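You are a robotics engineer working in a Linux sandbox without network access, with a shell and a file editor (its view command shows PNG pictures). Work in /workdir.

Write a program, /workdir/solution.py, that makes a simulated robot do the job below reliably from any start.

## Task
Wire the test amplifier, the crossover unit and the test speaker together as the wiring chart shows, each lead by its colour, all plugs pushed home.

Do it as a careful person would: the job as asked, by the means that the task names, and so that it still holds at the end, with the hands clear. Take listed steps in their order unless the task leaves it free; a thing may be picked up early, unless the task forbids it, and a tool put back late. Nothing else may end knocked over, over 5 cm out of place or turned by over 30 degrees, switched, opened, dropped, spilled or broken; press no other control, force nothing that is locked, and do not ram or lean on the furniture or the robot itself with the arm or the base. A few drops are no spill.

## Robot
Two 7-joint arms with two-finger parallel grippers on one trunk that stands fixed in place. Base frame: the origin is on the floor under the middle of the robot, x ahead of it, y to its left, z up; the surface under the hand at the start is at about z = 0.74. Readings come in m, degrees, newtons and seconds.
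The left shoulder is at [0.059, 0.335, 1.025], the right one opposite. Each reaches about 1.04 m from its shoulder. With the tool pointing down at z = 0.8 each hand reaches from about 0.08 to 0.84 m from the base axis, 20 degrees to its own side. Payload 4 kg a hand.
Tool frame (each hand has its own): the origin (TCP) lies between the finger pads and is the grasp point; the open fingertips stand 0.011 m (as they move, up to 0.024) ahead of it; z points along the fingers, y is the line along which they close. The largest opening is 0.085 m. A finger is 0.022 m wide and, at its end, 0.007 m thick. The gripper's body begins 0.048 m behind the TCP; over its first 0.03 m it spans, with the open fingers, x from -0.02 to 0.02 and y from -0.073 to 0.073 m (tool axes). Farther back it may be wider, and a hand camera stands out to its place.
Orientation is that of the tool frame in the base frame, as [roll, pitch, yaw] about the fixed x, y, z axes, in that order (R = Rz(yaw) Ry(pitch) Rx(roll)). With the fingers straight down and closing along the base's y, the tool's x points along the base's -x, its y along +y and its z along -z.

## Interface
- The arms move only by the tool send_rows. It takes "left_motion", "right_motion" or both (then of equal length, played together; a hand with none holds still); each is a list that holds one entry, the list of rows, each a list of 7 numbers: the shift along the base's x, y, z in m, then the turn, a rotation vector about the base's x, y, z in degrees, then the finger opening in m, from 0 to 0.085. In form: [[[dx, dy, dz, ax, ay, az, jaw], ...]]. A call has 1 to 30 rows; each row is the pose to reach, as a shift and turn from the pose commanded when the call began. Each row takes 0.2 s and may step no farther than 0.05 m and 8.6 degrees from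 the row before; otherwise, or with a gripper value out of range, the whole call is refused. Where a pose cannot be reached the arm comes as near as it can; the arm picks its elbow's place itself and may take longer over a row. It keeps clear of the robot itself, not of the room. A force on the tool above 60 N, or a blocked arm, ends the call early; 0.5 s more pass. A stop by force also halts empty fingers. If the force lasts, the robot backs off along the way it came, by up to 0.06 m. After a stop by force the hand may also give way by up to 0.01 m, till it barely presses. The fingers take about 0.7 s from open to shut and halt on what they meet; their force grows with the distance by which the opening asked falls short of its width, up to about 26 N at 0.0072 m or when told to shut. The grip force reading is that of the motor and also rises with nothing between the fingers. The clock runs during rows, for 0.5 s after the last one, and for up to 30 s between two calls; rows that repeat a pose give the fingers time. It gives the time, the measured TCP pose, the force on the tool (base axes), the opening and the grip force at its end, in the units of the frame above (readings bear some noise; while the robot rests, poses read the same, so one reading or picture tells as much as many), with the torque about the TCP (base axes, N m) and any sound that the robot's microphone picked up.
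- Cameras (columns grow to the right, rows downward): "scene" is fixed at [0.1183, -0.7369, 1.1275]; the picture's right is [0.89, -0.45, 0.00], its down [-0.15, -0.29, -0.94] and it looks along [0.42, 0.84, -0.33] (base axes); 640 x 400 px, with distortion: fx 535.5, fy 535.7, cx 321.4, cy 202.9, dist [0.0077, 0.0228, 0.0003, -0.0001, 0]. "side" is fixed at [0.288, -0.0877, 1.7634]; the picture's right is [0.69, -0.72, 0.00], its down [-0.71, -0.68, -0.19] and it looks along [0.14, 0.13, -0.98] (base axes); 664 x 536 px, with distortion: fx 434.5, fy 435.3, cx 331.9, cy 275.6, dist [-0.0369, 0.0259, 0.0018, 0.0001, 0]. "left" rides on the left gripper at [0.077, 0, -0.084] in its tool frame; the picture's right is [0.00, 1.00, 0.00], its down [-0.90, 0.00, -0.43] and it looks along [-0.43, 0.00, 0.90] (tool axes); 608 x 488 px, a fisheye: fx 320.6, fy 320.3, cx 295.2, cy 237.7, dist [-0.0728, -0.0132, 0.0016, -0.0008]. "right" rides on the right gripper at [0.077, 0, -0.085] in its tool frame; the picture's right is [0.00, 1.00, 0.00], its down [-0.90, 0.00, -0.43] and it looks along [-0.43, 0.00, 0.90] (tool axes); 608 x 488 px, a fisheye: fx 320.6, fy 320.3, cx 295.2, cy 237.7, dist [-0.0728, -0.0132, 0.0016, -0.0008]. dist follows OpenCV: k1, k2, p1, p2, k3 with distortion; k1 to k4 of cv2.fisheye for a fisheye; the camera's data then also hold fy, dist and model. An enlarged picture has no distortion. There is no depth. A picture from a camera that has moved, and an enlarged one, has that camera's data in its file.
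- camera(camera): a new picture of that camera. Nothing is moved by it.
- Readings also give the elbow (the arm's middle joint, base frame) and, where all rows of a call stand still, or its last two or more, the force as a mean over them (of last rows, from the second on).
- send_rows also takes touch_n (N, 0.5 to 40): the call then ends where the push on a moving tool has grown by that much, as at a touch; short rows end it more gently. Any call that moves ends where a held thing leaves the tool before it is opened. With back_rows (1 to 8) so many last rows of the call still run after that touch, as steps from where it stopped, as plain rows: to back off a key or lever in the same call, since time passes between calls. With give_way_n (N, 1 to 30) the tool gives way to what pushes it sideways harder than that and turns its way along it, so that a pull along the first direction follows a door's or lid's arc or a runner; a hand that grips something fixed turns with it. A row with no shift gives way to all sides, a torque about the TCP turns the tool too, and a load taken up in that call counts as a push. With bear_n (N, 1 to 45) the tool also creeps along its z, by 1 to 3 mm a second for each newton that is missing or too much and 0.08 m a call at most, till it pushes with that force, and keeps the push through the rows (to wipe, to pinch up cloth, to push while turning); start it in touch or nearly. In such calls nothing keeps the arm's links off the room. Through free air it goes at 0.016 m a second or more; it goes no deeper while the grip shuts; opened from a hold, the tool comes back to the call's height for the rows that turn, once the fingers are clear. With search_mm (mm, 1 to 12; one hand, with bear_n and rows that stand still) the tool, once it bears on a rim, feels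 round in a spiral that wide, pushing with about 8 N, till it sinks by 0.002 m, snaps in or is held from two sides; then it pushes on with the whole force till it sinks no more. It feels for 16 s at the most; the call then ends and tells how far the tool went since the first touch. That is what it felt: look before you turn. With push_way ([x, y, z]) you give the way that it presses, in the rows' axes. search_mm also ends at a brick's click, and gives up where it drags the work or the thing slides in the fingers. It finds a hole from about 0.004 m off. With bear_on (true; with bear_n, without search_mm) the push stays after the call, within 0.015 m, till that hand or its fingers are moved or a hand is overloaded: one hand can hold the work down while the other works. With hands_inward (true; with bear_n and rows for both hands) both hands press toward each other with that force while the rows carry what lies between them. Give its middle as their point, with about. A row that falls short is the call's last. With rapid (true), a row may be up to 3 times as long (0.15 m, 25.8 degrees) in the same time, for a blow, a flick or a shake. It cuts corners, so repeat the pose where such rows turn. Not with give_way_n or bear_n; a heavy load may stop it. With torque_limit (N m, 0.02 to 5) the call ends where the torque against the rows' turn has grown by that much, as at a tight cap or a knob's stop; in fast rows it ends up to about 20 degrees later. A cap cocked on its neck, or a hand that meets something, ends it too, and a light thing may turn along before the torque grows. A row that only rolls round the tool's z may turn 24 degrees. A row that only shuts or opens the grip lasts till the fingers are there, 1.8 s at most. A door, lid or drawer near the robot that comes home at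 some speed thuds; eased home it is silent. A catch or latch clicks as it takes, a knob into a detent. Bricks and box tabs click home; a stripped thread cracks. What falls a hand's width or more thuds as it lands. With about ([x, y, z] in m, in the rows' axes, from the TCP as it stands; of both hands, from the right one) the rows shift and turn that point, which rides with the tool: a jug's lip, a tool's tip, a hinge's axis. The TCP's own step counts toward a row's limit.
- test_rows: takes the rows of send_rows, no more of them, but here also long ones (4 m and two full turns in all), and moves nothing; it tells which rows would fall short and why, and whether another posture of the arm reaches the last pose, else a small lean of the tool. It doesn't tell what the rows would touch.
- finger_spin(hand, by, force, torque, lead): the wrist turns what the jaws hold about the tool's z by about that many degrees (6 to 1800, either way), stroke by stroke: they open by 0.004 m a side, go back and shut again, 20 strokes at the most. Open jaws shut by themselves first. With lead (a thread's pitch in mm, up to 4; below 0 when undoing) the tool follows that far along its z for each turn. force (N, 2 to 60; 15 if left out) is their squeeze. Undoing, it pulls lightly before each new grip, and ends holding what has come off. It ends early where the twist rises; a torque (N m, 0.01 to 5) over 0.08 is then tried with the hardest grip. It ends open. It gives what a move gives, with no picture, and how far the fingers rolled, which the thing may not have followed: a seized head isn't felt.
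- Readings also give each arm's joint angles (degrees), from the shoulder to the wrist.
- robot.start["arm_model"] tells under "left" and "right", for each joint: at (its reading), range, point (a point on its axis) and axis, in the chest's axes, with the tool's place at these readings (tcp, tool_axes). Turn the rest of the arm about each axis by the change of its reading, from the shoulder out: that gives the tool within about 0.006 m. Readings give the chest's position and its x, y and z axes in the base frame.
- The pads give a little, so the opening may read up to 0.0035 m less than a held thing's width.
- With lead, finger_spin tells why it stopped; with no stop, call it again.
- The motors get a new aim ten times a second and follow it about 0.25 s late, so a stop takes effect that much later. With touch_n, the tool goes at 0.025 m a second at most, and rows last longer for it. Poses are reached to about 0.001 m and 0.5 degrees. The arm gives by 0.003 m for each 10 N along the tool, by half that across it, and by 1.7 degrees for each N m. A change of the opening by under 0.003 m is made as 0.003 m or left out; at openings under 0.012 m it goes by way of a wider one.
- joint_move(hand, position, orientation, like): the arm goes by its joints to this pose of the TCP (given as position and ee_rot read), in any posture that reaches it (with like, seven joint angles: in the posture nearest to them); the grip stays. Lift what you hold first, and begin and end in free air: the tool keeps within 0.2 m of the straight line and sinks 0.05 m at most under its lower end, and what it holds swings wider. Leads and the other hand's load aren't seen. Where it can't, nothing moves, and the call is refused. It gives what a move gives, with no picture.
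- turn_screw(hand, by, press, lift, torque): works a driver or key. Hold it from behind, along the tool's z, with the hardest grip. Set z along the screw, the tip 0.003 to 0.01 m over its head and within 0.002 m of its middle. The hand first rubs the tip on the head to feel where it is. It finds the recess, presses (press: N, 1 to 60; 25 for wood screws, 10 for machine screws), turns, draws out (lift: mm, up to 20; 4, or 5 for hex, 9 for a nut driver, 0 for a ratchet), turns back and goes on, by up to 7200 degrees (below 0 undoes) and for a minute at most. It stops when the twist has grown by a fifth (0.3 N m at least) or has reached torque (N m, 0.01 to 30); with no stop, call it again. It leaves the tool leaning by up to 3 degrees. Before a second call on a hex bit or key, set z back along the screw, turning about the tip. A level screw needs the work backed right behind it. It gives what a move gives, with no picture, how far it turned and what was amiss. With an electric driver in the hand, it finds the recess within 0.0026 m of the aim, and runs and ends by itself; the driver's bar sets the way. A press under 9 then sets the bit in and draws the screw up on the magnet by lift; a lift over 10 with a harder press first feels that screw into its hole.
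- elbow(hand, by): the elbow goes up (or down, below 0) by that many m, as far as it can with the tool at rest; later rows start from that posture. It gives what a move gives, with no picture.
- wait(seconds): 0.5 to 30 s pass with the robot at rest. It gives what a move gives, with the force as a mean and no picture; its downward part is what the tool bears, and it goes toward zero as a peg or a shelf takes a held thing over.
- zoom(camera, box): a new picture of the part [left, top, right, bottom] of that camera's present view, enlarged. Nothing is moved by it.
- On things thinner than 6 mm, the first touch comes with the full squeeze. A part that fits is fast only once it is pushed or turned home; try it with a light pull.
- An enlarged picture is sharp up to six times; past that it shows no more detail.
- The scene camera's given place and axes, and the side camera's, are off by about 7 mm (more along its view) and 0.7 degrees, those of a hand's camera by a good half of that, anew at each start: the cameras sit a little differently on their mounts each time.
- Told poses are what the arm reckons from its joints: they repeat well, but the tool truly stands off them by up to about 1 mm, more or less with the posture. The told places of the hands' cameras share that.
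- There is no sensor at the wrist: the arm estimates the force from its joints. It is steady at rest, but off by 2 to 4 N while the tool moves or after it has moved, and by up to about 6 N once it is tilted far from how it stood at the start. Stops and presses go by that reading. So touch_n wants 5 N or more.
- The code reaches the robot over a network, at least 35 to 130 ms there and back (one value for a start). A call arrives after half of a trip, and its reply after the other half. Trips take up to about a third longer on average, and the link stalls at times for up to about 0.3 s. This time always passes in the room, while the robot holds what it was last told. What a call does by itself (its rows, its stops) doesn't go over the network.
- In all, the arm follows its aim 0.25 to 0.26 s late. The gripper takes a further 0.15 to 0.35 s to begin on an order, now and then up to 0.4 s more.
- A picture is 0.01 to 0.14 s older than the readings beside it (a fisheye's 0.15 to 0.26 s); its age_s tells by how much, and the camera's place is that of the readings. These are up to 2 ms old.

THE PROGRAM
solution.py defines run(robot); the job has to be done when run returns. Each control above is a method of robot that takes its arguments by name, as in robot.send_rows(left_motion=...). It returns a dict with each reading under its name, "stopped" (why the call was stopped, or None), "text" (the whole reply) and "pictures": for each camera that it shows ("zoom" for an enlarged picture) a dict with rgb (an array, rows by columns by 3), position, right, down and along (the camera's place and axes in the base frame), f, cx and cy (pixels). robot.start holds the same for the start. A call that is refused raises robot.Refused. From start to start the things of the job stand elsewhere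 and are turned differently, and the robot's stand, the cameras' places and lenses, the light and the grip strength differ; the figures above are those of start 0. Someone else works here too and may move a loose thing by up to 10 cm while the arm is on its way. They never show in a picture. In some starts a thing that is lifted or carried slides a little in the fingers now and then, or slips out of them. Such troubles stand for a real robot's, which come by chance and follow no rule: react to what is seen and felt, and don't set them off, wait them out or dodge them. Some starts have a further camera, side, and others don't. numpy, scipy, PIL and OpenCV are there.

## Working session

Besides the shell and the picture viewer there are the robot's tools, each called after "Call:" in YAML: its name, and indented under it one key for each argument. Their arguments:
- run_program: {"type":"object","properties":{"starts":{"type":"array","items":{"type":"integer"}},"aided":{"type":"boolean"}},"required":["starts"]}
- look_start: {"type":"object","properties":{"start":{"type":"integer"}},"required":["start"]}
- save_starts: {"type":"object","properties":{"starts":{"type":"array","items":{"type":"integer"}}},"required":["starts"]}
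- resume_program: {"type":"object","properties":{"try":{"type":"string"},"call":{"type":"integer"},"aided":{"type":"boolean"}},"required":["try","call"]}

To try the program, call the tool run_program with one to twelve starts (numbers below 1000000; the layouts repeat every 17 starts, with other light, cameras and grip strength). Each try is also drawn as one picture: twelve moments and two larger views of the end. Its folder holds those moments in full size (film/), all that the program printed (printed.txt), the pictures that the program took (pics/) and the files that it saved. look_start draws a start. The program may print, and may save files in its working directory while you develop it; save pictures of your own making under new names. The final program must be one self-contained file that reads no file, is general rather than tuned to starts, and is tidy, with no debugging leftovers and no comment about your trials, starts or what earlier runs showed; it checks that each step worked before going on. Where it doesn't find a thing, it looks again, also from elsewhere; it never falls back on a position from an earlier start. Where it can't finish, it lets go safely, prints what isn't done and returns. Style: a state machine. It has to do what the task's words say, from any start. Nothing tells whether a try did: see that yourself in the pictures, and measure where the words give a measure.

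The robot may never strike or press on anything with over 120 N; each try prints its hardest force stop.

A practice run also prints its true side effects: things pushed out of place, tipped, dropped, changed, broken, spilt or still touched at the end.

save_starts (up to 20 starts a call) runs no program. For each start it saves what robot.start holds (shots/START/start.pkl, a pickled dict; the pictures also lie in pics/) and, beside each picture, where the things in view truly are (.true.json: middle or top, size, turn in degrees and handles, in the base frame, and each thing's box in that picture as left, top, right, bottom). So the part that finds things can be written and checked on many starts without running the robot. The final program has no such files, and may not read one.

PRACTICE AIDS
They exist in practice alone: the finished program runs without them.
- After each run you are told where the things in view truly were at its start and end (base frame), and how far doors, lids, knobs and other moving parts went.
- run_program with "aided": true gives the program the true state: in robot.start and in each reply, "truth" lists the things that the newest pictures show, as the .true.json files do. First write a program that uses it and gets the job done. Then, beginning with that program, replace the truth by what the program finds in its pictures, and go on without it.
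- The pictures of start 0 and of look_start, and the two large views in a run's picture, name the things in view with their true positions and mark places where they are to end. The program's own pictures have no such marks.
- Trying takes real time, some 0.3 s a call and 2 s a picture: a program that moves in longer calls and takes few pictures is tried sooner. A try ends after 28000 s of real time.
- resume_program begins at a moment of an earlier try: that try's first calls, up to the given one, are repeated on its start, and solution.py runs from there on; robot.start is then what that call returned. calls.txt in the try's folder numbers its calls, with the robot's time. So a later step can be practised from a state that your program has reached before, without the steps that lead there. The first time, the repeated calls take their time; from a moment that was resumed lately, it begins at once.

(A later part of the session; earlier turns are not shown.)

```bash
cd /workdir && cat src/p2_sock.py
```

```text
# ---------------------------------------------------------------------------------------------------
# Units and their sockets
# ---------------------------------------------------------------------------------------------------

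@dataclass
class Unit:
    name: str
    middle: np.ndarray      # of the front panel, at the sockets' height
    yaw: float              # the way in which plugs go in

    @property
    def inward(self):
        return heading(self.yaw)

    @property
    def left(self):
        return heading(self.yaw + 90)

    def socket(self, label):
        return self.middle + self.left * PANELS[self.name][2][label]

    def corners(self):
        width, height, _ = PANELS[self.name]
        local = block((0, UNIT_DEPTH), (-width / 2, width / 2), (BENCH_Z - SOCKET_Z, BENCH_Z - SOCKET_Z + height))
        return self.middle + local @ turn([0, 0, self.yaw]).T

    def distance(self, points):
        """From the unit's box; below zero inside it."""
        width, height, _ = PANELS[self.name]
        d = np.asarray(points) - self.middle
        out = np.stack([np.abs(d @ self.inward - UNIT_DEPTH / 2) - UNIT_DEPTH / 2,
                        np.abs(d @ self.left) - width / 2,
                        d[..., 2] + SOCKET_Z - BENCH_Z - height], -1)
        return np.linalg.norm(np.maximum(out, 0), axis=-1) + np.minimum(out.max(-1), 0)


def ring_kernel(inner, outer, cell, half, sector=None):
    y, x = np.mgrid[-half:half + 1, -half:half + 1] * cell
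    r = np.hypot(x, y)
    kernel = np.clip((outer - r) / cell + 0.5, 0, 1) * np.clip((r - inner) / cell + 0.5 + (inner == 0), 0, 1)
    if sector is not None:
        kernel *= np.cos(np.arctan2(y, x) - np.radians(sector)) > 0.7
    return (kernel / kernel.sum()).astype(np.float32)


def ring_score(logs, cell, sectors=(0, 90, 180, 270)):
    """Above 1 where an upright picture of a panel shows a gold ring round a dark hole."""
    half = int(0.013 / cell)
    gold, light = goldness(logs), logs[..., 0]
    hole = cv2.filter2D(light, -1, ring_kernel(0, 0.0015, cell, half))
    score = np.full(gold.shape, np.inf, np.float32)
    for sector in sectors:
        ring = ring_kernel(0.0042, 0.0078, cell, half, sector)
        rim = cv2.filter2D(gold, -1, ring - ring_kernel(0.0102, 0.0128, cell, half, sector))
        score = np.minimum(score, np.minimum(rim / 0.08, (cv2.filter2D(light, -1, ring) - hole) / 0.12))
    return score


def panel_points(middle, left, half_width, half_height, cell):
    across = np.arange(-round(half_width / cell), round(half_width / cell) + 1) * cell
    down = np.arange(-round(half_height / cell), round(half_height / cell) + 1) * cell
    return middle - across[None, :, None] * left - down[:, None, None] * UP


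def hole_centre(view, guess, left, reach):
    """The middle of the dark hole within `reach` of `guess`, on the panel through it, and its contrast."""
    cell, half = 0.0002, 22
    light = view.sample(view.rgb, panel_points(guess, left, reach + half * cell, reach + half * cell, cell))
    kernel = ring_kernel(HOLE_RADIUS, 0.0042, cell, half) - ring_kernel(0, HOLE_RADIUS, cell, half)
    light = light[..., :2].mean(-1, dtype=np.float32)
    score = cv2.filter2D(light, -1, kernel)[half:-half, half:-half]
    row, col = strongest(score)
    middle = (score.shape[0] - 1) / 2
    around = light[half + int(row) - 16:half + int(row) + 17, half + int(col) - 16:half + int(col) + 17]
    point = guess - (col - middle) * cell * left - (row - middle) * cell * UP
    return point, float(score.max() / (np.percentile(around, 80) + 5))


def find_rings(view):
    """Pixels of the empty sockets in a picture, from a sweep of upright planes over the bench."""
    logs, cell, left = log_colours(view.rgb), 0.001, np.array([0.0, 1.0, 0.0])
    found = []
    for ahead in np.geomspace(0.08, 0.62, 42):
        points = panel_points(np.array([view.origin[0] + ahead, view.origin[1], SOCKET_Z]), left,
                              min(1.3 * np.hypot(ahead, view.origin[2] - SOCKET_Z), 0.5), 0.024, cell)
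        score = ring_score(view.sample(logs, points), cell)
        peaks = (score > 1) & (score == ndimage.maximum_filter(score, 9)) & view.shows(points, 8)
        peaks[:13] = peaks[-13:] = False
        found += [(score[r, c], points[r, c]) for r, c in zip(*np.nonzero(peaks))]
    pixels = []
    for _, point in sorted(found, key=lambda f: -f[0]):
        pixel = view.project(hole_centre(view, point, left, 0.002)[0])
        if all(np.linalg.norm(pixel - p) > 4 for p in pixels):
            pixels.append(pixel)
    return np.array(pixels).reshape(-1, 2)


def match_units(points, tolerance=0.009):
    """Units whose rows of sockets fit these points; the longest row is placed first."""
    units, free = {}, np.asarray(points)[:, :2]
    for name, (width, _, offsets) in PANELS.items():
        offsets = np.array(list(offsets.values()))
        best = None
        for i, j in np.argwhere(free[:, None, 1] > free[None, :, 1] + 0.03):
            span = free[i] - free[j]
            left = unit(span)
            if left[1] < 0.8:
                continue
            for a, b in np.argwhere(np.abs(offsets[:, None] - offsets - np.linalg.norm(span)) < tolerance):
                middle = (free[i] + free[j] - (offsets[a] + offsets[b]) * left) / 2
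                guess = Unit(name, np.append(middle, SOCKET_Z), yaw_of(left) - 90)
                if any(abs((guess.middle - u.middle) @ u.left) < (width + PANELS[u.name][0]) / 2 - 0.02
                       and abs((guess.middle - u.middle) @ u.inward) < UNIT_DEPTH for u in units.values()):
                    continue
                gaps = np.linalg.norm(middle + offsets[:, None, None] * left - free, axis=-1)
                seen = (gaps.min(1) < tolerance).sum()
                apart = min([np.linalg.norm(guess.middle - u.middle) for u in units.values()], default=0)
                score = seen + np.clip(1 - gaps / tolerance, 0, 1).sum() * 0.2 - 2 * apart
                if seen >= min(len(offsets), 4) and (best is None or score > best[0]):
                    best = score, guess, gaps.min(0) > 2 * tolerance
        if best:
            units[name], free = best[1], free[best[2]]
    return units


def label_rings(view, pixels, units, tolerance):
    """Which socket each ring of a picture is."""
    names = [(u.name, label) for u in units.values() for label in PANELS[u.name][2]]
    if not len(pixels):
        return []
    sockets = np.array([units[name].socket(label) for name, label in names])
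    gaps = np.linalg.norm(view.on_plane(pixels, SOCKET_Z * UP, UP)[:, None] - sockets, axis=-1)
    return [(names[k], pixels[gaps[:, k].argmin()]) for k in range(len(names)) if gaps[:, k].min() < tolerance]


def adjust(units, sightings, hands):
    """Refine the units' places and the mounts of the hands' cameras together; returns the units.

    `sightings` holds (hand, picture, labelled rings).
    """
    spread = np.array([0.004] * 3 + [0.4] * 3)

    def unpack(x):
        shifts = x[6 * len(hands):].reshape(-1, 4)
        return ({box.name: Unit(box.name, box.middle + 0.001 * s[:3], box.yaw + s[3]) for box, s in zip(units.values(), shifts)},
                {hand: x[6 * i:6 * i + 6] * spread for i, hand in enumerate(hands)})

    def residuals(x):
        new_units, mounts = unpack(x)
        misses = [View(picture, mounts[hand]).project([new_units[name].socket(label) for (name, label), _ in rings])
                  - [pixel for _, pixel in rings] for hand, picture, rings in sightings if rings]
        heights = [(box.middle[2] - SOCKET_Z) / 0.0007 for box in new_units.values()]
        return np.concatenate([0.6 * softened(np.vstack(misses).ravel()), x[:6 * len(hands)], heights]
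                              + [hand.finger_miss(mounts[hand]) / 0.0001 for hand in hands])

    start = np.concatenate([hand.mount / spread for hand in hands] + [np.zeros(4 * len(units))])
    units, mounts = unpack(least_squares(residuals, start).x)
    for hand in hands:
        hand.mount = mounts[hand]
    dbg("  adjust", [len(s[2]) for s in sightings], [(m * [1e3, 1e3, 1e3, 1, 1, 1]).round(1) for m in mounts.values()], [(u.middle.round(4), round(float(u.yaw), 1)) for u in units.values()], [np.abs(View(p, h.mount).project([units[n].socket(l) for (n, l), _ in r]) - [q for _, q in r]).mean().round(2) for h, p, r in sightings if r])  # dev
    return units


def relocated(box, marks):
    """The unit, moved so that its sockets lie on the most marks; `marks` holds for each label where it may be.

    None unless two sockets at least agree.
    """
    best, best_score = None, 1.2
    for label, points in marks.items():
        for point, swing in itertools.product(points, range(-15, 16)):
            guess = replace(box, yaw=box.yaw + swing)
            guess.middle = box.middle + point - guess.socket(label)
            misses = np.array([min(own - guess.socket(other), key=np.linalg.norm) for other, own in marks.items() if len(own)])
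            fits = np.clip(1 - np.sum(misses ** 2, axis=1) / 0.007 ** 2, 0, 1)
            score = fits.sum() - 4 * np.linalg.norm(guess.middle - box.middle) - abs(swing) / 60
            if score > best_score:
                best, best_score = replace(guess, middle=guess.middle + fits @ misses / fits.sum()), score
    return best
```

```bash
cd /workdir && cat src/p3_plug.py
```

```text
# ---------------------------------------------------------------------------------------------------
# Plugs and cords
# ---------------------------------------------------------------------------------------------------

# Each colour's difference from grey, as (log red - log green, goldness).
TINTS = {"red": (1.1, 0.68), "green": (-0.68, 0.15), "blue": (-0.48, -0.75), "yellow": (0.08, 0.8)}


@dataclass(eq=False)
class Plug:
    colour: str
    centre: np.ndarray
    axes: np.ndarray        # columns: towards the pin, to its left, up
    roll: float = 0.0       # of its eight flats
    pin_shows: bool = True
    quality: float = 0.0    # the share of its outline that pictures bear out

    @property
    def along(self):
        return self.axes[:, 0]

    @property
    def yaw(self):
        return yaw_of(self.along)

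    @property
    def tip(self):
        return self.centre + PLUG_TIP * self.along

    @property
    def tail(self):
        return self.centre + PLUG_TAIL * self.along

    def points(self, local):
        return self.centre + np.asarray(local) @ self.axes.T

    def surface(self, local):
        return self.points(local @ turn([self.roll, 0, 0]).T)

    def nudged(self, step):
        """Shifted along its own axes by step[:3], turned left by step[3], nose up by step[4], rolled by step[5]."""
        return replace(self, centre=self.points(step[:3]), axes=self.axes @ turn([0, -step[4], step[3]]),
                       roll=self.roll + step[5])

    def carried(self, position, axes):
        return replace(self, centre=position + axes @ self.centre, axes=axes @ self.axes)

    def relative_to(self, position, axes):
        return self.carried(-axes.T @ position, axes.T)

    def blocks(self):
        return [self.surface(part) for part in PLUG_PARTS.values()]


def level_plug(colour, centre, yaw):
    return Plug(colour, np.asarray(centre, float), turn([0, 0, yaw]))


def turned_part(stations, corners):
    angles = (np.arange(corners) + 0.5) * 2 * np.pi / corners
    return np.array([[s, r * np.cos(a), r * np.sin(a)] for s, r in stations for a in angles])


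PLUG_PARTS = {
    "grip": turned_part([(PLUG_REAR, 0.006), (PLUG_REAR + 0.0022, PLUG_RADIUS), (PLUG_FRONT, PLUG_RADIUS)], 8),
    "sleeve": turned_part([(PLUG_TAIL, 0.003), (PLUG_REAR, 0.0045)], 16),
    "pin": turned_part([(PLUG_FRONT, PIN_RADIUS), (PLUG_TIP - 0.002, PIN_RADIUS), (PLUG_TIP, 0.0008)], 16),
    "cord": turned_part([(PLUG_TAIL - 0.012, CORD_RADIUS), (PLUG_TAIL, CORD_RADIUS)], 16),
}


def outline(view, plug):
    """Points round the plug's silhouette, in its own frame, with their outward directions in the picture.

    Their kinds are 0 on the moulding, 1 on the pin and 2 where the moulding borders on the pin.
    """
    hulls = {}
    for name, part in PLUG_PARTS.items():
        pixels = view.project(plug.surface(part)).astype(np.float32)
        order = cv2.convexHull(pixels, returnPoints=False)[:, 0]
        hulls[name] = part[order], pixels[order]
    points, normals, kinds = [], [], []
    for name in ("grip", "sleeve", "pin") if plug.pin_shows else ("grip", "sleeve"):
        corners, pixels = hulls[name]
        for a, b, pa, pb in zip(corners, np.roll(corners, -1, 0), pixels, np.roll(pixels, -1, 0)):
            normal = unit(np.array([pb[1] - pa[1], pa[0] - pb[0]]) + 1e-9)
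            normal *= np.sign(normal @ (pa - pixels.mean(0)))
            count = int(np.ceil(np.linalg.norm(b - a) / (0.003 if abs(b[0] - a[0]) > 0.02 else 0.001)))
            for t in (np.arange(count) + 0.5) / count:
                pixel = tuple(float(v) for v in pa + t * (pb - pa))
                over = [n for n in hulls if n != name and cv2.pointPolygonTest(hulls[n][1], pixel, False) >= 0]
                if not over or (name == "grip" and over == ["pin"]):
                    points.append(a + t * (b - a))
                    normals.append(normal)
                    kinds.append(2 if over else int(name == "pin"))
    return np.array(points), np.array(normals), np.array(kinds)


class Sight:
    """A picture as three channels, one for each kind of outline point, that are higher inside a plug than outside."""

    def __init__(self, view, colour):
        self.view = view
        logs = cv2.GaussianBlur(log_colours(view.rgb), (0, 0), 0.8)
        gold = goldness(logs)
        if colour == "black":
            body = -0.8 * logs.mean(-1)
        else:
            red, yellow = np.array(TINTS[colour]) / np.dot(TINTS[colour], TINTS[colour])
            body = float(red) * (logs[..., 0] - logs[..., 1]) + float(yellow) * gold
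        self.channels = np.dstack([body, 1.6 * gold, logs.mean(-1) if colour == "yellow" else -1.6 * gold])


class Edges:
    """The picture's edges within `reach` of a plug's outline."""

    def __init__(self, sight, plug, reach):
        self.view = view = sight.view
        self.local, self.normals, self.kinds = outline(view, plug)
        self.per_metre = per_metre = view.focal[0] / np.linalg.norm(plug.centre - view.origin)
        cell = max(0.5, 0.0001 * per_metre)
        width = int(round(max(1.5, 0.0005 * per_metre) / cell))
        count = int(np.ceil(reach * per_metre / cell))
        offsets = np.arange(-count - width, count + width + 1) * cell
        points, rows = plug.surface(self.local), np.arange(len(self.kinds))
        pixels = view.project(points)
        profile = sample(sight.channels, pixels[:, None] + offsets[:, None] * self.normals[:, None])[rows, :, self.kinds]
        steps = ndimage.correlate1d(profile, np.r_[np.ones(width), 0, -np.ones(width)] / width, axis=1)
        offsets, steps = offsets[width:-width], steps[:, width:-width]
        best = np.argmax((steps * np.exp(-0.5 * (offsets / (reach * per_metre)) ** 2))[:, 1:-1], axis=1) + 1
        shift = offsets[best] + cell * peak_offset(*(steps[rows, best + k] for k in (-1, 0, 1)))
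        self.pixels = pixels + shift[:, None] * self.normals
        self.strength = np.clip(steps[rows, best] / 0.3, 0, 1) * view.shows(points)
        self.noise = max(0.7, 0.00012 * per_metre, 0.15 * reach * per_metre)

    def misses(self, plug):
        return np.sum((self.view.project(plug.surface(self.local)) - self.pixels) * self.normals, axis=1)

    def residuals(self, plug):
        return 0.5 * self.strength * softened(self.misses(plug) / self.noise)

    def agreement(self, plug):
        agree = np.minimum(2 * self.strength, 1) * (np.abs(self.misses(plug)) < max(1.3, 0.0004 * self.per_metre))
        if not plug.pin_shows or not (self.kinds > 0).any():
            return float(agree.mean())
        return float(0.6 * agree[self.kinds == 0].mean() + 0.4 * agree[self.kinds > 0].mean())


def fit_plug(sight, guess, spread, start=np.zeros(6)):
    """Lay the plug's outline on the picture's edges; `spread` is how far it may be from `guess` (see nudged)."""
    spread = np.asarray(spread, float)
    x = np.asarray(start) / spread
    for reach in (0.003, 0.002, 0.001, 0.001):
        edges = Edges(sight, guess.nudged(x * spread), reach)
        x = least_squares(lambda x: np.append(edges.residuals(guess.nudged(x * spread)), x), x, method="lm", xtol=1e-3).x
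    plug = guess.nudged(x * spread)
    return replace(plug, quality=edges.agreement(plug))


def best_fit(sight, guess, spread, starts):
    return max((fit_plug(sight, guess, spread, start) for start in starts), key=lambda plug: plug.quality)


class BenchMap:
    """A picture laid flat at the height of the loose plugs, or of the seated ones, sorted into the leads' colours."""
    cell = 0.001

    def __init__(self, view, middle, half, hiding, seated=False):
        self.view, self.seated = view, seated
        self.corner = np.array([middle[0] - half[0], middle[1] - half[1]])
        x, y = np.meshgrid(*(c + np.arange(0, 2 * h, self.cell) for c, h in zip(self.corner, half)))
        self.grid = np.dstack([x, y, np.full_like(x, SOCKET_Z if seated else BENCH_Z + PLUG_RADIUS)])
        self.seen = view.shows(self.grid) & (view.sample(covered_pixels(view, hiding), self.grid) == 0)
        self.seen[[0, -1]] = self.seen[:, [0, -1]] = False
        blur = max(0.6, 0.4 * self.cell * view.focal[0] / (view.origin[2] - BENCH_Z))
        logs = view.sample(cv2.GaussianBlur(log_colours(view.rgb), (0, 0), blur), self.grid)
        tint = np.dstack([logs[..., 0] - logs[..., 1], goldness(logs)])
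        grey = self.seen & (np.linalg.norm(tint, axis=-1) < 0.25)
        if grey.any():
            tint -= np.median(tint[grey], axis=0)
        self.colours = {}
        for colour, (red, yellow) in TINTS.items():
            like = tint[..., 0] * red + tint[..., 1] * yellow - 1.4 * np.abs(tint[..., 0] * yellow - tint[..., 1] * red)
            self.colours[colour] = np.clip((like / (red ** 2 + yellow ** 2) - 0.15) / 0.25, 0, 1) * self.seen
        light = logs.mean(-1)
        around = cv2.morphologyEx(light, cv2.MORPH_CLOSE, disc(41))
        plain = np.clip((0.4 - np.linalg.norm(tint, axis=-1)) / 0.15, 0, 1)
        self.colours["black"] = np.clip((around - light - 0.3) / 0.3, 0, 1) * plain * self.seen
        self.gold = np.clip((tint[..., 1] - np.abs(tint[..., 0] - 0.1) - 0.05) / 0.2, 0, 1) * self.seen

    def at(self, layer, points):
        return sample(np.asarray(layer, np.float32), (points[..., :2] - self.corner) / self.cell)

    def plug_guesses(self, colour):
        """Places and headings where a thick stretch of this colour ends in a pin, the best first."""
        layer = self.colours[colour]
        layer = np.maximum(layer, 0.85 * cv2.morphologyEx(layer, cv2.MORPH_CLOSE, disc(9)))     # fills in the gloss
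        thick = cv2.filter2D(layer, -1, ring_kernel(0, 0.0055, self.cell, 6)) > 0.6
        thick[::2, 1::2] = thick[1::2, ::2] = False
        centres = self.grid[thick][:12000]
        if not len(centres):
            return []
        yaws = np.arange(-30, 31, 6.0) if self.seated else np.arange(-180, 180, 6.0)
        ahead = np.array([heading(yaw) for yaw in yaws])
        left = np.cross(UP, ahead)

        def mean(layer, along, across):
            return np.mean([self.at(layer, centres[:, None] + 0.001 * (s * ahead + t * left))
                            for s in along for t in across], axis=0)

        sides = [mean(layer, (-10, 0, 10), (side,)) for side in (-11, 11)]
        score = (mean(layer, (-12, -6, 0, 6, 13), (-4.2, 0, 4.2)) - 0.5 * np.minimum(*sides) - 0.1 * np.maximum(*sides)
                 - 0.4 * mean(layer, (20, 24), (-5, 5)) - 0.2 * mean(layer, (-23,), (-7, 7))
                 + 0.3 * mean(layer, (-18, -23, -29), (0,)) + 0.3 * mean(self.gold, (21, 25, 29), (0,))
                 - 0.2 * mean(layer, (38, 43), (0,)))
        guesses = []
        for k in np.argsort(-score.max(1)):
            if score[k].max() < 0.85 or len(guesses) == 6:
                break
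            if all(np.linalg.norm(centres[k] - g.centre) > 0.011 for g in guesses):
                guesses.append(level_plug(colour, centres[k], yaws[score[k].argmax()]))
        return guesses

    def plugs(self, colour):
        sight = Sight(self.view, colour)
        return distinct([fit_plug(sight, replace(guess, pin_shows=not self.seated), [0.004, 0.004, 0.001, 8, 2, 1])
                         for guess in self.plug_guesses(colour)])

    def follow_cord(self, plug, steps=36, stride=0.005):
        """The smoothest line of the plug's colour that leads away from its tail."""
        layer = self.colours[plug.colour].astype(np.float32)
        reward = 1.6 * cv2.GaussianBlur(layer, (0, 0), 1.2) - cv2.GaussianBlur(layer, (0, 0), 4.5) - 0.25
        covered = ~self.seen | (np.max([v for c, v in self.colours.items() if c != plug.colour], axis=0) > 0.5)
        reward[covered & (reward < 0)] = 0
        bends = np.array([-20.0, -11.0, -4.0, 0.0, 4.0, 11.0, 20.0])
        paths, yaws, scores = plug.tail[None, None, :2], np.array([plug.yaw + 180]), np.zeros(1)
        for _ in range(steps):
            yaws = yaws[:, None] + bends
            ends = paths[:, -1:] + stride * np.dstack([np.cos(np.radians(yaws)), np.sin(np.radians(yaws))])
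            scores = (scores[:, None] + self.at(reward, ends) - (bends / 25) ** 2).ravel()
            yaws, ends, order = yaws.ravel(), ends.reshape(-1, 2), np.argsort(-scores)
            cells = np.round(np.column_stack([ends / self.cell, yaws / 6]))[order]
            keep = order[np.sort(np.unique(cells, axis=0, return_index=True)[1])[:200]]
            paths = np.concatenate([paths[keep // len(bends)], ends[keep, None]], axis=1)
            yaws, scores = yaws[keep], scores[keep]
        return np.column_stack([paths[0], np.full(steps + 1, BENCH_Z + PLUG_RADIUS)])

    def lying_on(self, cord, colour):
        """The colours that hide a stretch of this cord."""
        line = (cord[:-1, None] + np.arange(0, 1, 0.2)[:, None] * np.diff(cord, axis=0)[:, None]).reshape(1, -1, 3)
        hidden = self.at(self.colours[colour], line) < 0.3
        return {other for other, layer in self.colours.items() if np.sum(hidden & (self.at(layer, line) > 0.8)) > 1}


def covered_pixels(view, blocks, margin=2):
    """The pixels that these convex blocks cover."""
    mask = np.zeros(view.rgb.shape[:2], np.uint8)
    for corners in blocks:
        points = skin(corners)
        points = points[(points - view.origin) @ view.axes[:, 2] > 0.004]
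        if len(points) > 2:
            cv2.fillConvexPoly(mask, cv2.convexHull(np.clip(view.project(points), -9999, 9999).astype(np.int32)), 255)
    return cv2.dilate(mask, np.ones((2 * margin + 1,) * 2, np.uint8))


def distinct(plugs, least=0.45):
    """The well-seen plugs, the best first, without those that overlap a better one."""
    kept = []
    for plug in sorted(plugs, key=lambda p: -p.quality):
        if plug.quality > least and not any(overlap(plug, other) for other in kept):
            kept.append(plug)
    return kept


def overlap(a, b):
    along, across, _ = np.abs(a.axes.T @ (b.centre - a.centre))
    return a.colour == b.colour and along < 0.028 and across < 0.011
```

```bash
cd /workdir && cat src/p4_hand.py
```

```text
# ---------------------------------------------------------------------------------------------------
# The hands
# ---------------------------------------------------------------------------------------------------

TILT = 15.0             # keeps the knuckles off the panels
LOOK_DOWN = -15.0       # the tilt at which the camera sees straight down past the fingers
FINGER_TIP = 0.0243     # ahead of the tool point, with the fingers nearly shut
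OPEN_FINGER_TIP = 0.011
FINGER_WIDTH, FINGER_THICKNESS = 0.022, 0.0075
OPEN = 0.085
WRIST = 0.3095          # behind the tool point
POSTURE = [-10.0, 22.0, -35.0, 82.0, 14.0, 81.0, 155.0]     # elbow up, and the wrist free to turn outward


@dataclass(frozen=True, eq=False)
class Pose:
    position: np.ndarray
    tilt: float
    yaw: float
    opening: float = OPEN

    @property
    def axes(self):
        return tool_axes(self.tilt, self.yaw)

    def shifted(self, by):
        return replace(self, position=self.position + by)

    def towards(self, other, share):
        return Pose(self.position + share * (other.position - self.position), self.tilt + share * (other.tilt - self.tilt),
                    self.yaw + share * (other.yaw - self.yaw), other.opening)

    def blocks(self):
        """The gripper and its camera as convex blocks."""
        tip = FINGER_TIP + (OPEN_FINGER_TIP - FINGER_TIP) * (self.opening / OPEN) ** 3
        gap = max(self.opening / 2, PLUG_RADIUS)
        blocks = [block((-0.02, 0.02), (-0.04, 0.04), (-0.048, -0.08)),
                  block((-0.04, 0.04), (-0.045, 0.045), (-0.075, -0.14))]
        for flip in np.array([[1, -1, 1], [1, 1, 1]]):
            blocks += [flip * block((-0.011, 0.011), (gap, gap + FINGER_THICKNESS), (tip - 0.038, tip)),
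                       flip * np.vstack([block((-0.008, 0.008), (gap, gap + 0.013), (tip - 0.008,)),
                                         block((-0.0135, 0.0135), (gap, gap + 0.016), (tip - 0.038,))]),
                       flip * np.vstack([block((-0.0135, 0.0135), (gap, gap + 0.016), (tip - 0.036,)),
                                         block((-0.0195, 0.0195), (gap, gap + 0.036), (tip - 0.05,)),
                                         block((-0.0195, 0.0195), (0.0, 0.064 + 0.2 * gap), (-0.062, -0.085))])]
        blocks.append(block((0.058, 0.104), (-0.02, 0.02), (-0.074, -0.12)))
        return [self.position + corners @ self.axes.T for corners in blocks]


def finger_outline(grown):
    """Points along the open fingertips' silhouette as the hand's camera sees it, in the tool's frame."""
    half, tip = FINGER_WIDTH / 2 + grown, OPEN_FINGER_TIP + grown
    inner, outer = OPEN / 2 - grown, OPEN / 2 + FINGER_THICKNESS + grown
    corners = np.array([[half, outer, tip - 0.006], [half, outer, tip], [half, inner, tip], [-half, inner, tip],
                        [-half, inner, tip - 0.016]])
    points = (corners[:-1] + np.linspace(0.2, 0.8, 6)[:, None, None] * np.diff(corners, axis=0)).reshape(-1, 3)
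    return np.vstack([points, points * [1, -1, 1]])


class Hand:
    """One arm: its last readings, the pose that it was told to take (aim) and its camera."""

    def __init__(self, robot, side):
        self.robot, self.side, self.outward = robot, side, 1 if side == "left" else -1
        self.aim = Pose(np.zeros(3), 0.0, 0.0)
        self.read(robot.start)
        self.take_measured_aim()
        self.lens = robot.start["pictures"][side]
        self.mount, self.tool_point_seen = np.zeros(6), None
        told = View(self.lens)
        self.camera_place, self.camera_axes = self.axes.T @ (told.origin - self.position), self.axes.T @ told.axes
        self.shoulder = np.add(robot.start["chest position"], robot.start["arm_model"][side]["point"][1])

    def read(self, reply):
        self.position = np.array(reply[self.side + "_position"], float)
        self.axes = Rotation.from_euler("xyz", reply[self.side + "_ee_rot"], degrees=True).as_matrix()
        self.force = np.array(reply[self.side + "_contact_force"], float)
        self.width = reply[self.side + "_gripper_width"]
        self.sounds = " ".join(re.findall(r"heard:(.*)", reply.get("text", "")))

    def take_measured_aim(self):
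        yaw = self.aim.yaw + wrap(yaw_of(self.axes[:, 1]) - 90 - self.aim.yaw)
        tilt = np.degrees(np.arctan2(self.axes[:, 2] @ heading(yaw), -self.axes[2, 2]))
        self.aim, self.aim_axes = Pose(self.position, tilt, yaw, self.aim.opening), self.axes

    def off_aim(self):
        angle = np.degrees(Rotation.from_matrix(self.axes @ self.aim_axes.T).magnitude())
        give = np.linalg.norm(self.force) * np.array([0.0006, 0.2])
        return np.linalg.norm(self.position - self.aim.position) > 0.003 + give[0] or angle > 2 + give[1]

    def rest_pose(self, outward=0.3):
        return Pose(np.array([0.44, self.outward * outward, 1.02]), 0.0, 0.0)

    def take_posture(self, pose):
        """Go there by the joints, so that the arm can turn the hand the way that `strain` expects."""
        orientation = Rotation.from_matrix(pose.axes).as_euler("xyz", degrees=True)
        try:
            self.read(self.robot.joint_move(hand=self.side, position=pose.position.tolist(),
                                            orientation=orientation.tolist(), like=POSTURE))
        except self.robot.Refused as refusal:
            print(f"The {self.side} arm keeps its posture: {refusal}")
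        self.aim = replace(self.aim, yaw=0.0)
        self.take_measured_aim()

    def strain(self, pose):
        """How far a pose lies outside the arm's easy range; zero inside it."""
        arm = pose.position - WRIST * pose.axes[:, 2] - self.shoulder
        length, least_yaw = np.linalg.norm(arm), 0.6 * self.outward * yaw_of(arm) - 30
        return 10 * max(0.0, length - 0.705, 0.27 - length) + max(0.0, least_yaw - self.outward * pose.yaw) / 100

    def facing(self, yaw):
        """The same heading, as the wrist gets there most easily."""
        return self.outward * wrap(self.outward * yaw - 40) + self.outward * 40

    def can_follow(self, *path):
        rows = self.rows(self.poses_along(path, step=0.3, turn_step=45))
        text = self.robot.test_rows(**{self.side + "_motion": [rows]})["text"]
        if "fall short" in text: dbg("  unreachable", self.side, path[0].position.round(3), round(path[0].yaw), text)  # dev
        return "fall short" not in text

    def poses_along(self, path, step, turn_step=5.5):
        poses, last = [], self.aim
        for pose in path:
            count = int(np.ceil(max(np.linalg.norm(pose.position - last.position) / step,
                                    np.hypot(pose.tilt - last.tilt, pose.yaw - last.yaw) / turn_step, 1)))
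            poses += [last.towards(pose, (k + 1) / count) for k in range(count)]
            last = pose
        return poses

    def rows(self, poses):
        """The poses as rows; a lean that the hand has taken on is undone over the first of them."""
        lean = Rotation.from_matrix(self.aim.axes.T @ self.aim_axes).as_rotvec(degrees=True)
        rows = []
        for k, pose in enumerate(poses):
            axes = pose.axes @ turn(lean * max(0.0, 1 - 2.5 * (k + 1) / (np.linalg.norm(lean) + 1e-9)))
            rotation = Rotation.from_matrix(axes @ self.aim_axes.T).as_rotvec(degrees=True)
            rows.append([float(v) for v in (*(pose.position - self.aim.position), *rotation, pose.opening)])
        return rows

    def go(self, *path, **options):
        return drive({self: path}, **options)

    def own_view(self, mount):
        """The camera's model in the tool's frame."""
        right, down, along = self.camera_axes.T
        return View({**self.lens, "position": self.camera_place, "right": right, "down": down, "along": along}, mount)

    def find_fingers(self, views):
        """Note where the camera sees the tool point, from pictures of the open fingers against the bench."""
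        light = np.max([cv2.GaussianBlur(view.rgb.mean(-1, dtype=np.float32), (0, 0), 0.7) for view in views], axis=0)
        view, shift = self.own_view(self.mount), np.zeros(3)
        for span in (0.007, 0.001):
            shifts = shift + block(*[np.linspace(-span, span, 29)] * 3)
            outside, inside = (view.sample(light, finger_outline(grown) + shifts[:, None]) for grown in (0.0004, -0.0004))
            steps = (outside - inside) / np.median(light)
            best = np.argmax(np.minimum(steps, 0.5).sum(1))
            shift = shifts[best]
        dbg("  fingers", self.side, (shift * 1e3).round(2), np.percentile(steps[best], [10, 25, 50]).round(2))  # dev
        if np.percentile(steps[best], 25) > 0.08:
            self.tool_point_seen = (shift - view.origin) @ view.axes

    def finger_miss(self, mount):
        """How far a camera with this mount would see the tool point from where it was seen."""
        view = self.own_view(mount)
        return np.zeros(3) if self.tool_point_seen is None else self.tool_point_seen + view.origin @ view.axes

    def look(self):
        return View(self.robot.camera(camera=self.side)["pictures"][self.side], self.mount)

    def zoom(self, points):
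        """An enlarged picture that holds these points."""
        pixels = self.own_view(self.mount).project((points - self.position) @ self.axes)
        size = np.array(self.lens["rgb"].shape[1::-1])
        side = int(np.clip(np.ptp(pixels, axis=0).max(), size[0] / 6, size.min() - 2))
        corner = np.clip((pixels.min(0) + pixels.max(0) - side) / 2, 0, size - 1 - side).astype(int)
        reply = self.robot.zoom(camera=self.side, box=[int(v) for v in (*corner, *(corner + side))])
        return View(reply["pictures"]["zoom"], self.mount)

    def pose_with_camera_at(self, place, tilt, yaw=0.0):
        return Pose(place - tool_axes(tilt, yaw) @ self.camera_place, tilt, yaw)

    def pose_looking_from(self, place, tilt=LOOK_DOWN):
        """The pose with the camera there, as near to that tilt as the arm allows."""
        return min((self.pose_with_camera_at(place, tilt + more) for more in (0, 5, 10, 15)), key=self.strain)


def drive(paths, step=0.04, hold=0, pressing=False, **options):
    """Move the hands along their paths of poses together; True if they got to the end.

    Unless a hand is `pressing` on something, it has to arrive where it was sent.
    """
    poses = {hand: hand.poses_along(path, step) for hand, path in paths.items()}
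    length = max(map(len, poses.values())) + hold
    poses = {hand: own + own[-1:] * (length - len(own)) for hand, own in poses.items()}
    robot = next(iter(paths)).robot
    for first in range(0, length, 30):
        rows = {hand: hand.rows(own[first:first + 30]) for hand, own in poses.items()}
        reply = robot.send_rows(**{hand.side + "_motion": [own] for hand, own in rows.items()}, **options)
        for hand, own in poses.items():
            hand.aim, hand.aim_axes = own[first:first + 30][-1], turn(rows[hand][-1][3:6]) @ hand.aim_axes
            hand.read(reply)
            dbg("   go", hand.side, hand.aim.position.round(4), round(hand.aim.tilt, 1), round(hand.aim.yaw, 1), hand.aim.opening, "err", ((hand.position - hand.aim.position) * 1e3).round(1), "F", hand.force, "w", hand.width, "t", reply["t"], reply["stopped"] or "", hand.sounds)  # dev
        astray = [hand for hand in paths if reply["stopped"]
                  or (first + 30 >= length and not pressing and hand.off_aim())]
        for hand in astray:
            hand.take_measured_aim()
        if astray:
            return False
    return True


def drive_both(poses):
    """Take the hands to these poses; where they get in each other's way, one after the other."""
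    if not drive({hand: [pose] for hand, pose in poses.items()}, hold=2):
        for hand in sorted(poses, key=lambda h: h.outward * (h.position[1] - poses[h].position[1])):
            hand.go(poses[hand], hold=2)
```

```bash
cd /workdir && cat src/p5_plan.py
```

```text
# ---------------------------------------------------------------------------------------------------
# Planning
# ---------------------------------------------------------------------------------------------------

COLOUR_OF = {socket: colour for colour, sockets in CHART.items() for socket in sockets}
GRIP_DEPTH = 0.0205     # of the plug's axis ahead of the tool point

LOW, HIGH = 0.0004, 0.0048      # of the fingertips over the bench; a high grip passes over cords that lie there

# Where along a plug to grip it, and how wide to open the fingers for that; each with its cost.
GRIP_OFFSETS = {-0.002: 0.0, -0.006: 0.4, 0.001: 0.6, -0.009: 1.0}
OPENINGS = {0.030: 0.0, 0.024: 0.3, 0.020: 1.0}


class Rig:
    """The three units and the plugs that are seated in them."""

    def __init__(self):
        self.units, self.seated = {}, set()

    def unit(self, socket):
        return self.units[socket[0]]

    def place(self, socket):
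        return self.unit(socket).socket(socket[1])

    def plug_at_home(self, socket):
        box = self.unit(socket)
        plug = level_plug(COLOUR_OF[socket], self.place(socket) + (PIN_DEPTH - PLUG_TIP) * box.inward, box.yaw)
        return replace(plug, pin_shows=False)

    def open_sockets(self, colour):
        """From left to right."""
        return sorted((s for s in CHART[colour] if s not in self.seated), key=lambda s: -self.place(s)[1])

    def seated_plugs(self, colour=None):
        return [self.plug_at_home(socket) for socket in self.seated if colour in (None, COLOUR_OF[socket])]

    def middle(self):
        return np.mean([box.middle for box in self.units.values()], axis=0)

    def front(self):
        return min(box.corners()[:, 0].min() for box in self.units.values())

    def blocks(self):
        return [box.corners() for box in self.units.values()] + [b for plug in self.seated_plugs() for b in plug.blocks()]

    def clearance(self, points):
        gaps = [box.distance(points).min() for box in self.units.values()]
        axes = [plug.centre + s * plug.along for plug in self.seated_plugs() for s in np.linspace(-0.03, 0.012, 8)]
        if axes:
            gaps.append(cKDTree(axes).query(points, distance_upper_bound=0.05)[0].min() - PLUG_RADIUS)
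        return min(gaps)

    def hand_clearance(self, pose):
        """The least room round the hand as it comes down to this pose."""
        points = np.vstack([skin(corners) for corners in pose.blocks()])
        return min(self.clearance(points + height * UP) for height in (0.0, 0.015, 0.03))


def cord_between(a, b):
    """Roughly where a lead runs with its plugs placed like this."""
    t = np.linspace(0, 1, 60)[:, None]
    for handle in np.arange(0.02, 0.3, 0.01):
        curve = ((1 - t) ** 3 * a.tail + 3 * t * (1 - t) ** 2 * (a.tail - handle * a.along)
                 + 3 * t ** 2 * (1 - t) * (b.tail - handle * b.along) + t ** 3 * b.tail)
        if np.linalg.norm(np.diff(curve, axis=0), axis=1).sum() > CORD_LENGTH:
            break
    return np.vstack([a.centre, curve, b.centre])


@dataclass(eq=False)
class LoosePlug:
    """A plug on the bench, its half of the cord, and the colours that lie on that."""
    plug: Plug
    cord: np.ndarray
    under: set


def order_costs(rig, leads):
    """For each pair of loose leads, how much it hinders the second if the first is wired before it.

    A wired lead's cord may come to lie on the other's plugs; and on its way it drags along a lead that lies on it.
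    """
    costs = {}
    for first, second in itertools.permutations(leads, 2):
        wired = cord_between(*(rig.plug_at_home(socket) for socket in CHART[first]))
        gaps = [np.linalg.norm((wired - loose.plug.centre)[:, :2], axis=1).min() for loose in leads[second]]
        costs[first, second] = 0.08 * np.exp(-(np.array(gaps) / 0.03) ** 2).sum()
        cords = [np.vstack([loose.cord for loose in leads[colour]]) for colour in (first, second)]
        if cKDTree(cords[0]).query(cords[1])[0].min() < 0.006:
            on_top = (any(first in loose.under for loose in leads[second])
                      and not any(second in loose.under for loose in leads[first]))
            way = abs(wired[:, 1].mean() - cords[0][:, 1].mean())
            costs[first, second] += (1 if on_top else 4) * (way + 0.03)
            dbg("  touching", first, second, on_top, round(way, 3))  # dev
    return costs


def rank_moves(rig, found):
    """(cost, plug, socket, the lead's other plug if that is loose) for every loose plug.

    A lead that is begun is finished first; the others come in the order that hinders least. Of a lead's two
    plugs, the one whose way leads away from the other goes first: the cords are stiff, and in a narrow loop one
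    plug would shove the other against the panels.
    """
    leads = {colour: loose for colour, loose in found.items() if len(loose) == 2}
    costs = order_costs(rig, leads)
    orders = {order: sum(costs[pair] for pair in itertools.combinations(order, 2))
              for order in itertools.permutations(leads)}
    dbg("  order", min(orders, key=orders.get), round(min(orders.values()), 3))  # dev
    moves = []
    for colour, loose in found.items():
        sockets, plugs = rig.open_sockets(colour), sorted((one.plug for one in loose), key=lambda p: -p.centre[1])
        if colour in leads:
            waiting = min(cost for order, cost in orders.items() if order[0] == colour) - min(orders.values())
            away = [side * (rig.place(socket)[1] - plug.centre[1] - 0.2 * twin.along[1])
                    for side, socket, plug, twin in zip((1, -1), sockets, plugs, plugs[::-1])]
            moves += [(waiting + min(3 * (max(away) - a), 0.6), plug, socket, twin)
                      for a, plug, socket, twin in zip(away, plugs, sockets, plugs[::-1])]
        elif plugs:
            socket = min(sockets, key=lambda s: abs(rig.place(s)[1] - plugs[0].centre[1]))
            moves.append((-0.2 if len(sockets) == 1 else 0.7, plugs[0], socket, None))
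    return moves


@dataclass(frozen=True)
class Hold:
    """A way of gripping a plug to push it home."""
    offset: float           # along the plug
    opening: float
    aside: float = 0.0
    floor: float = LOW

    def pose(self, plug, hand):
        tilt = (TILT if self.floor == LOW else TILT - 5) + pitch_of(plug.along)
        lowest = FINGER_TIP * np.cos(np.radians(tilt)) + FINGER_WIDTH / 2 * abs(np.sin(np.radians(tilt)))
        position = plug.points([self.offset, self.aside, 0]) - GRIP_DEPTH * tool_axes(tilt, plug.yaw)[:, 2]
        position[2] = max(position[2], BENCH_Z + lowest + self.floor)
        return Pose(position, tilt, hand.facing(plug.yaw), self.opening)


@dataclass(frozen=True, eq=False)
class Tow:
    """Where to take hold of a lead, how far to shut the fingers, and the path that draws its plug into the open."""
    start: Pose
    shut_to: float
    path: list


class Surroundings:
    """What lies on the bench round a plug and its cord."""

    def __init__(self, bench, plug, rig, other_plugs):
        self.bench, self.plug, self.rig = bench, plug, rig
        self.cord = bench.follow_cord(plug)
        cells = bench.grid[..., :2]
        along, across = np.moveaxis((cells - plug.centre[:2]) @ turn([0, 0, plug.yaw])[:2, :2], -1, 0)
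        own = self.outline(plug, 0.002) | (cKDTree(self.cord[:, :2]).query(cells, distance_upper_bound=0.01)[0] < 0.0052)
        layers = {colour: layer > (0.9 if colour == "black" else 0.5) for colour, layer in bench.colours.items()}
        taken = (bench.gold > 0.6) & ~own
        for colour, layer in layers.items():
            taken |= layer & ~(own & (colour in (plug.colour, "black", "yellow")))
        solid = cv2.morphologyEx(taken.astype(np.uint8), cv2.MORPH_OPEN, (ring_kernel(0, 0.005, bench.cell, 5) > 0).astype(np.uint8)) > 0
        for other in other_plugs:
            solid |= self.outline(other, 0.0)
        self.things, self.solids = cells[taken | solid], cells[solid]
        foreign = np.any([layer for colour, layer in layers.items() if colour != plug.colour], axis=0)
        over = self.outline(plug, -0.002) & (along < PLUG_FRONT - 0.002) & foreign & (bench.colours[plug.colour] < 0.4)
        flanks = [along[layers[plug.colour] & ~own & ~solid & (np.abs(along) < 0.025) & (np.abs(side * across - 0.0105) < 0.0015)]
                  for side in (1, -1)]
        self.crossings = along[over] if over.sum() > 8 else np.zeros(0)
        if min(map(len, flanks)) > 5:
            self.crossings = np.append(self.crossings, np.linspace(flanks[0].mean(), flanks[1].mean(), 30))
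        if len(self.crossings): dbg("  crossings", len(self.crossings), self.crossings.min().round(3), self.crossings.max().round(3))  # dev

    def outline(self, plug, margin):
        """The map's cells that a plug takes up."""
        along, across = np.moveaxis((self.bench.grid - plug.centre)[..., :2] @ turn([0, 0, plug.yaw])[:2, :2], -1, 0)
        stations = [PLUG_TAIL, PLUG_REAR - 0.003, PLUG_REAR, PLUG_FRONT + margin, PLUG_FRONT + margin + 0.001, PLUG_TIP + margin]
        radii = np.array([0.0035, 0.005, PLUG_RADIUS, PLUG_RADIUS, 0.0025, 0.0025]) + margin
        return np.abs(across) < np.interp(along, stations, radii, left=0, right=0)

    @staticmethod
    def area(cells, centre, yaw, rear, front, half_width):
        """Square millimetres of these cells in a rectangle."""
        along, across = ((cells - centre[:2]) @ turn([0, 0, yaw])[:2, :2]).T
        return int(np.sum((along > rear) & (along < front) & (np.abs(across) < half_width)))

    def crowding(self, offset, centre, yaw, opening, floor):
        """Infinite where the fingers would come down on something, or round another cord as well."""
        in_the_way = self.things if floor == LOW else self.solids
        if (self.area(in_the_way, centre, yaw, -0.009, 0.010, opening / 2 + 0.005) > 6
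                or np.sum(np.abs(self.crossings - offset) < 0.012) > 3):
            return np.inf
        cost = (self.area(in_the_way, centre, yaw, -0.014, 0.015, opening / 2 + 0.0105) / 20
                + self.area(in_the_way, centre, yaw, -0.025, 0.015, opening / 2 + 0.017) / 200)
        if floor == HIGH:
            between = self.area(self.things, centre, yaw, -0.014, 0.012, opening / 2 + 0.001)
            cost += (1.5 + between / (4 if len(self.crossings) else 30)
                     + self.area(self.things, centre, yaw, -0.014, 0.012, opening / 2 + 0.008) / 100)
        return cost

    def pin_covered(self):
        return self.area(self.things, self.plug.centre, self.plug.yaw, PLUG_FRONT - 0.003, PLUG_TIP + 0.003, 0.009) > 15

    def best_hold(self, hand):
        plug = self.plug
        holds = [(cost + extra + 200 * abs(aside) + self.crowding(offset, plug.points([offset, aside, 0]), plug.yaw, opening, floor),
                  Hold(offset, opening, aside, floor))
                 for offset, cost in GRIP_OFFSETS.items() for opening, extra in OPENINGS.items() for floor in (LOW, HIGH)
                 for aside in (0.0, opening / 2 - 0.009, 0.009 - opening / 2)]
        for cost, hold in sorted(holds, key=lambda h: h[0]):
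            if cost < 9 and self.rig.hand_clearance(hold.pose(plug, hand)) > 0.002:
                dbg("  hold", hold, round(cost, 2))  # dev
                return hold
        return None

    def tows(self, hand, avoid):
        """Ways to draw the plug out, the best first, but not from the places to `avoid`.

        The plug is pinched wherever there is room. Failing that, the fingers go round its cord, without squeezing it.
        """
        plug, bench, cord = self.plug, self.bench, self.cord
        on_cord = bench.at(bench.colours[plug.colour], cord[None])[0] > 0.4
        places = [(plug.centre + s * plug.along, plug.along, s) for s in (-0.002, -0.01, 0.007, -0.018, 0.016, -0.025)]
        places += [(bench.view.on_plane(bench.view.project(cord[k]), (BENCH_Z + CORD_RADIUS) * UP, UP),
                    unit(cord[k - 2] - cord[k + 2]), PLUG_TAIL - 0.005 * k)
                   for k in range(2, 20) if on_cord[k - 2:k + 3].all()]
        grips = []
        for place, ahead, s in places:
            pinch = s > PLUG_TAIL - 0.005
            if any(np.linalg.norm((place - p)[:2]) < (0.006 if pinch else 0.015) for p in avoid):
                continue
            for opening, floor, askew, flip in itertools.product(OPENINGS, (LOW, HIGH) if pinch else (LOW,),
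                                                                 (0,) if s > -0.02 else (0, -30, 30), (0, 180)):
                start = Pose(np.append(place[:2], BENCH_Z + FINGER_TIP + floor), 0.0,
                             hand.facing(yaw_of(ahead) + askew + flip), opening)
                cost = (OPENINGS[opening] + 40 * abs(s) + 5 * (not pinch) + abs(askew) / 30 + abs(start.yaw) / 200
                        + self.crowding(s, place, yaw_of(ahead) + askew, opening, floor))
                if cost < np.inf and hand.strain(start) < 0.2:
                    grips.append((cost, start, heading(yaw_of(ahead)), s, pinch))
        for cost, start, ahead, s, pinch in sorted(grips, key=lambda g: g[0]):
            path = self.rig.hand_clearance(start) > 0.002 and self.tow_path(hand, start, ahead, s, pinch)
            if path:
                dbg("  tow", round(cost, 2), round(s, 3), start, path[-1])  # dev
                yield Tow(start, 0.0 if pinch else 0.007, path)

    def tow_path(self, hand, start, ahead, offset, pinch):
        """Slide the lead along itself and swing it about a point farther back on its cord, so that it stays put."""
        plug, rig, pivot, paths = self.plug, self.rig, start.position - 0.1 * ahead, []
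        for slide, swing in itertools.product((0, -0.03, -0.06, -0.09, 0.03, 0.06) if pinch else (0,), range(-60, 61, 12)):
            slid = start.position + slide * ahead
            end, centre = (pivot + turn([0, 0, swing]) @ (point + slide * ahead - pivot) for point in (start.position, plug.centre))
            path = [Pose(slid, 0.0, start.yaw), Pose(end, 0.0, start.yaw + swing)]
            yaw, before, distance = wrap(plug.yaw + swing), rig.front() - centre[0], np.linalg.norm(end - start.position)
            taut = any(np.linalg.norm(end - twin.tail) > CORD_LENGTH + offset - 0.05 for twin in rig.seated_plugs(plug.colour))
            if distance > 0.028 and not taut and hand.strain(path[-1]) < 0.2:
                swept = self.area(self.solids, slid, yaw_of(end - slid), 0.0, np.linalg.norm(end - slid), 0.025)
                cost = (self.area(self.things, centre, yaw, -0.025, 0.035, 0.02) + swept
                        + self.area(self.solids, centre, yaw, -0.035, 0.045, 0.032)
                        + 600 * distance + 2 * max(0.0, abs(yaw) - 40)
                        + 8000 * max(0.0, 0.09 - before) + 3000 * max(0.0, before - 0.22))
                paths.append((cost, path))
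        return next((path for _, path in sorted(paths, key=lambda p: p[0])[:15]
                     if min(map(rig.hand_clearance, path)) > 0.002), None)
```

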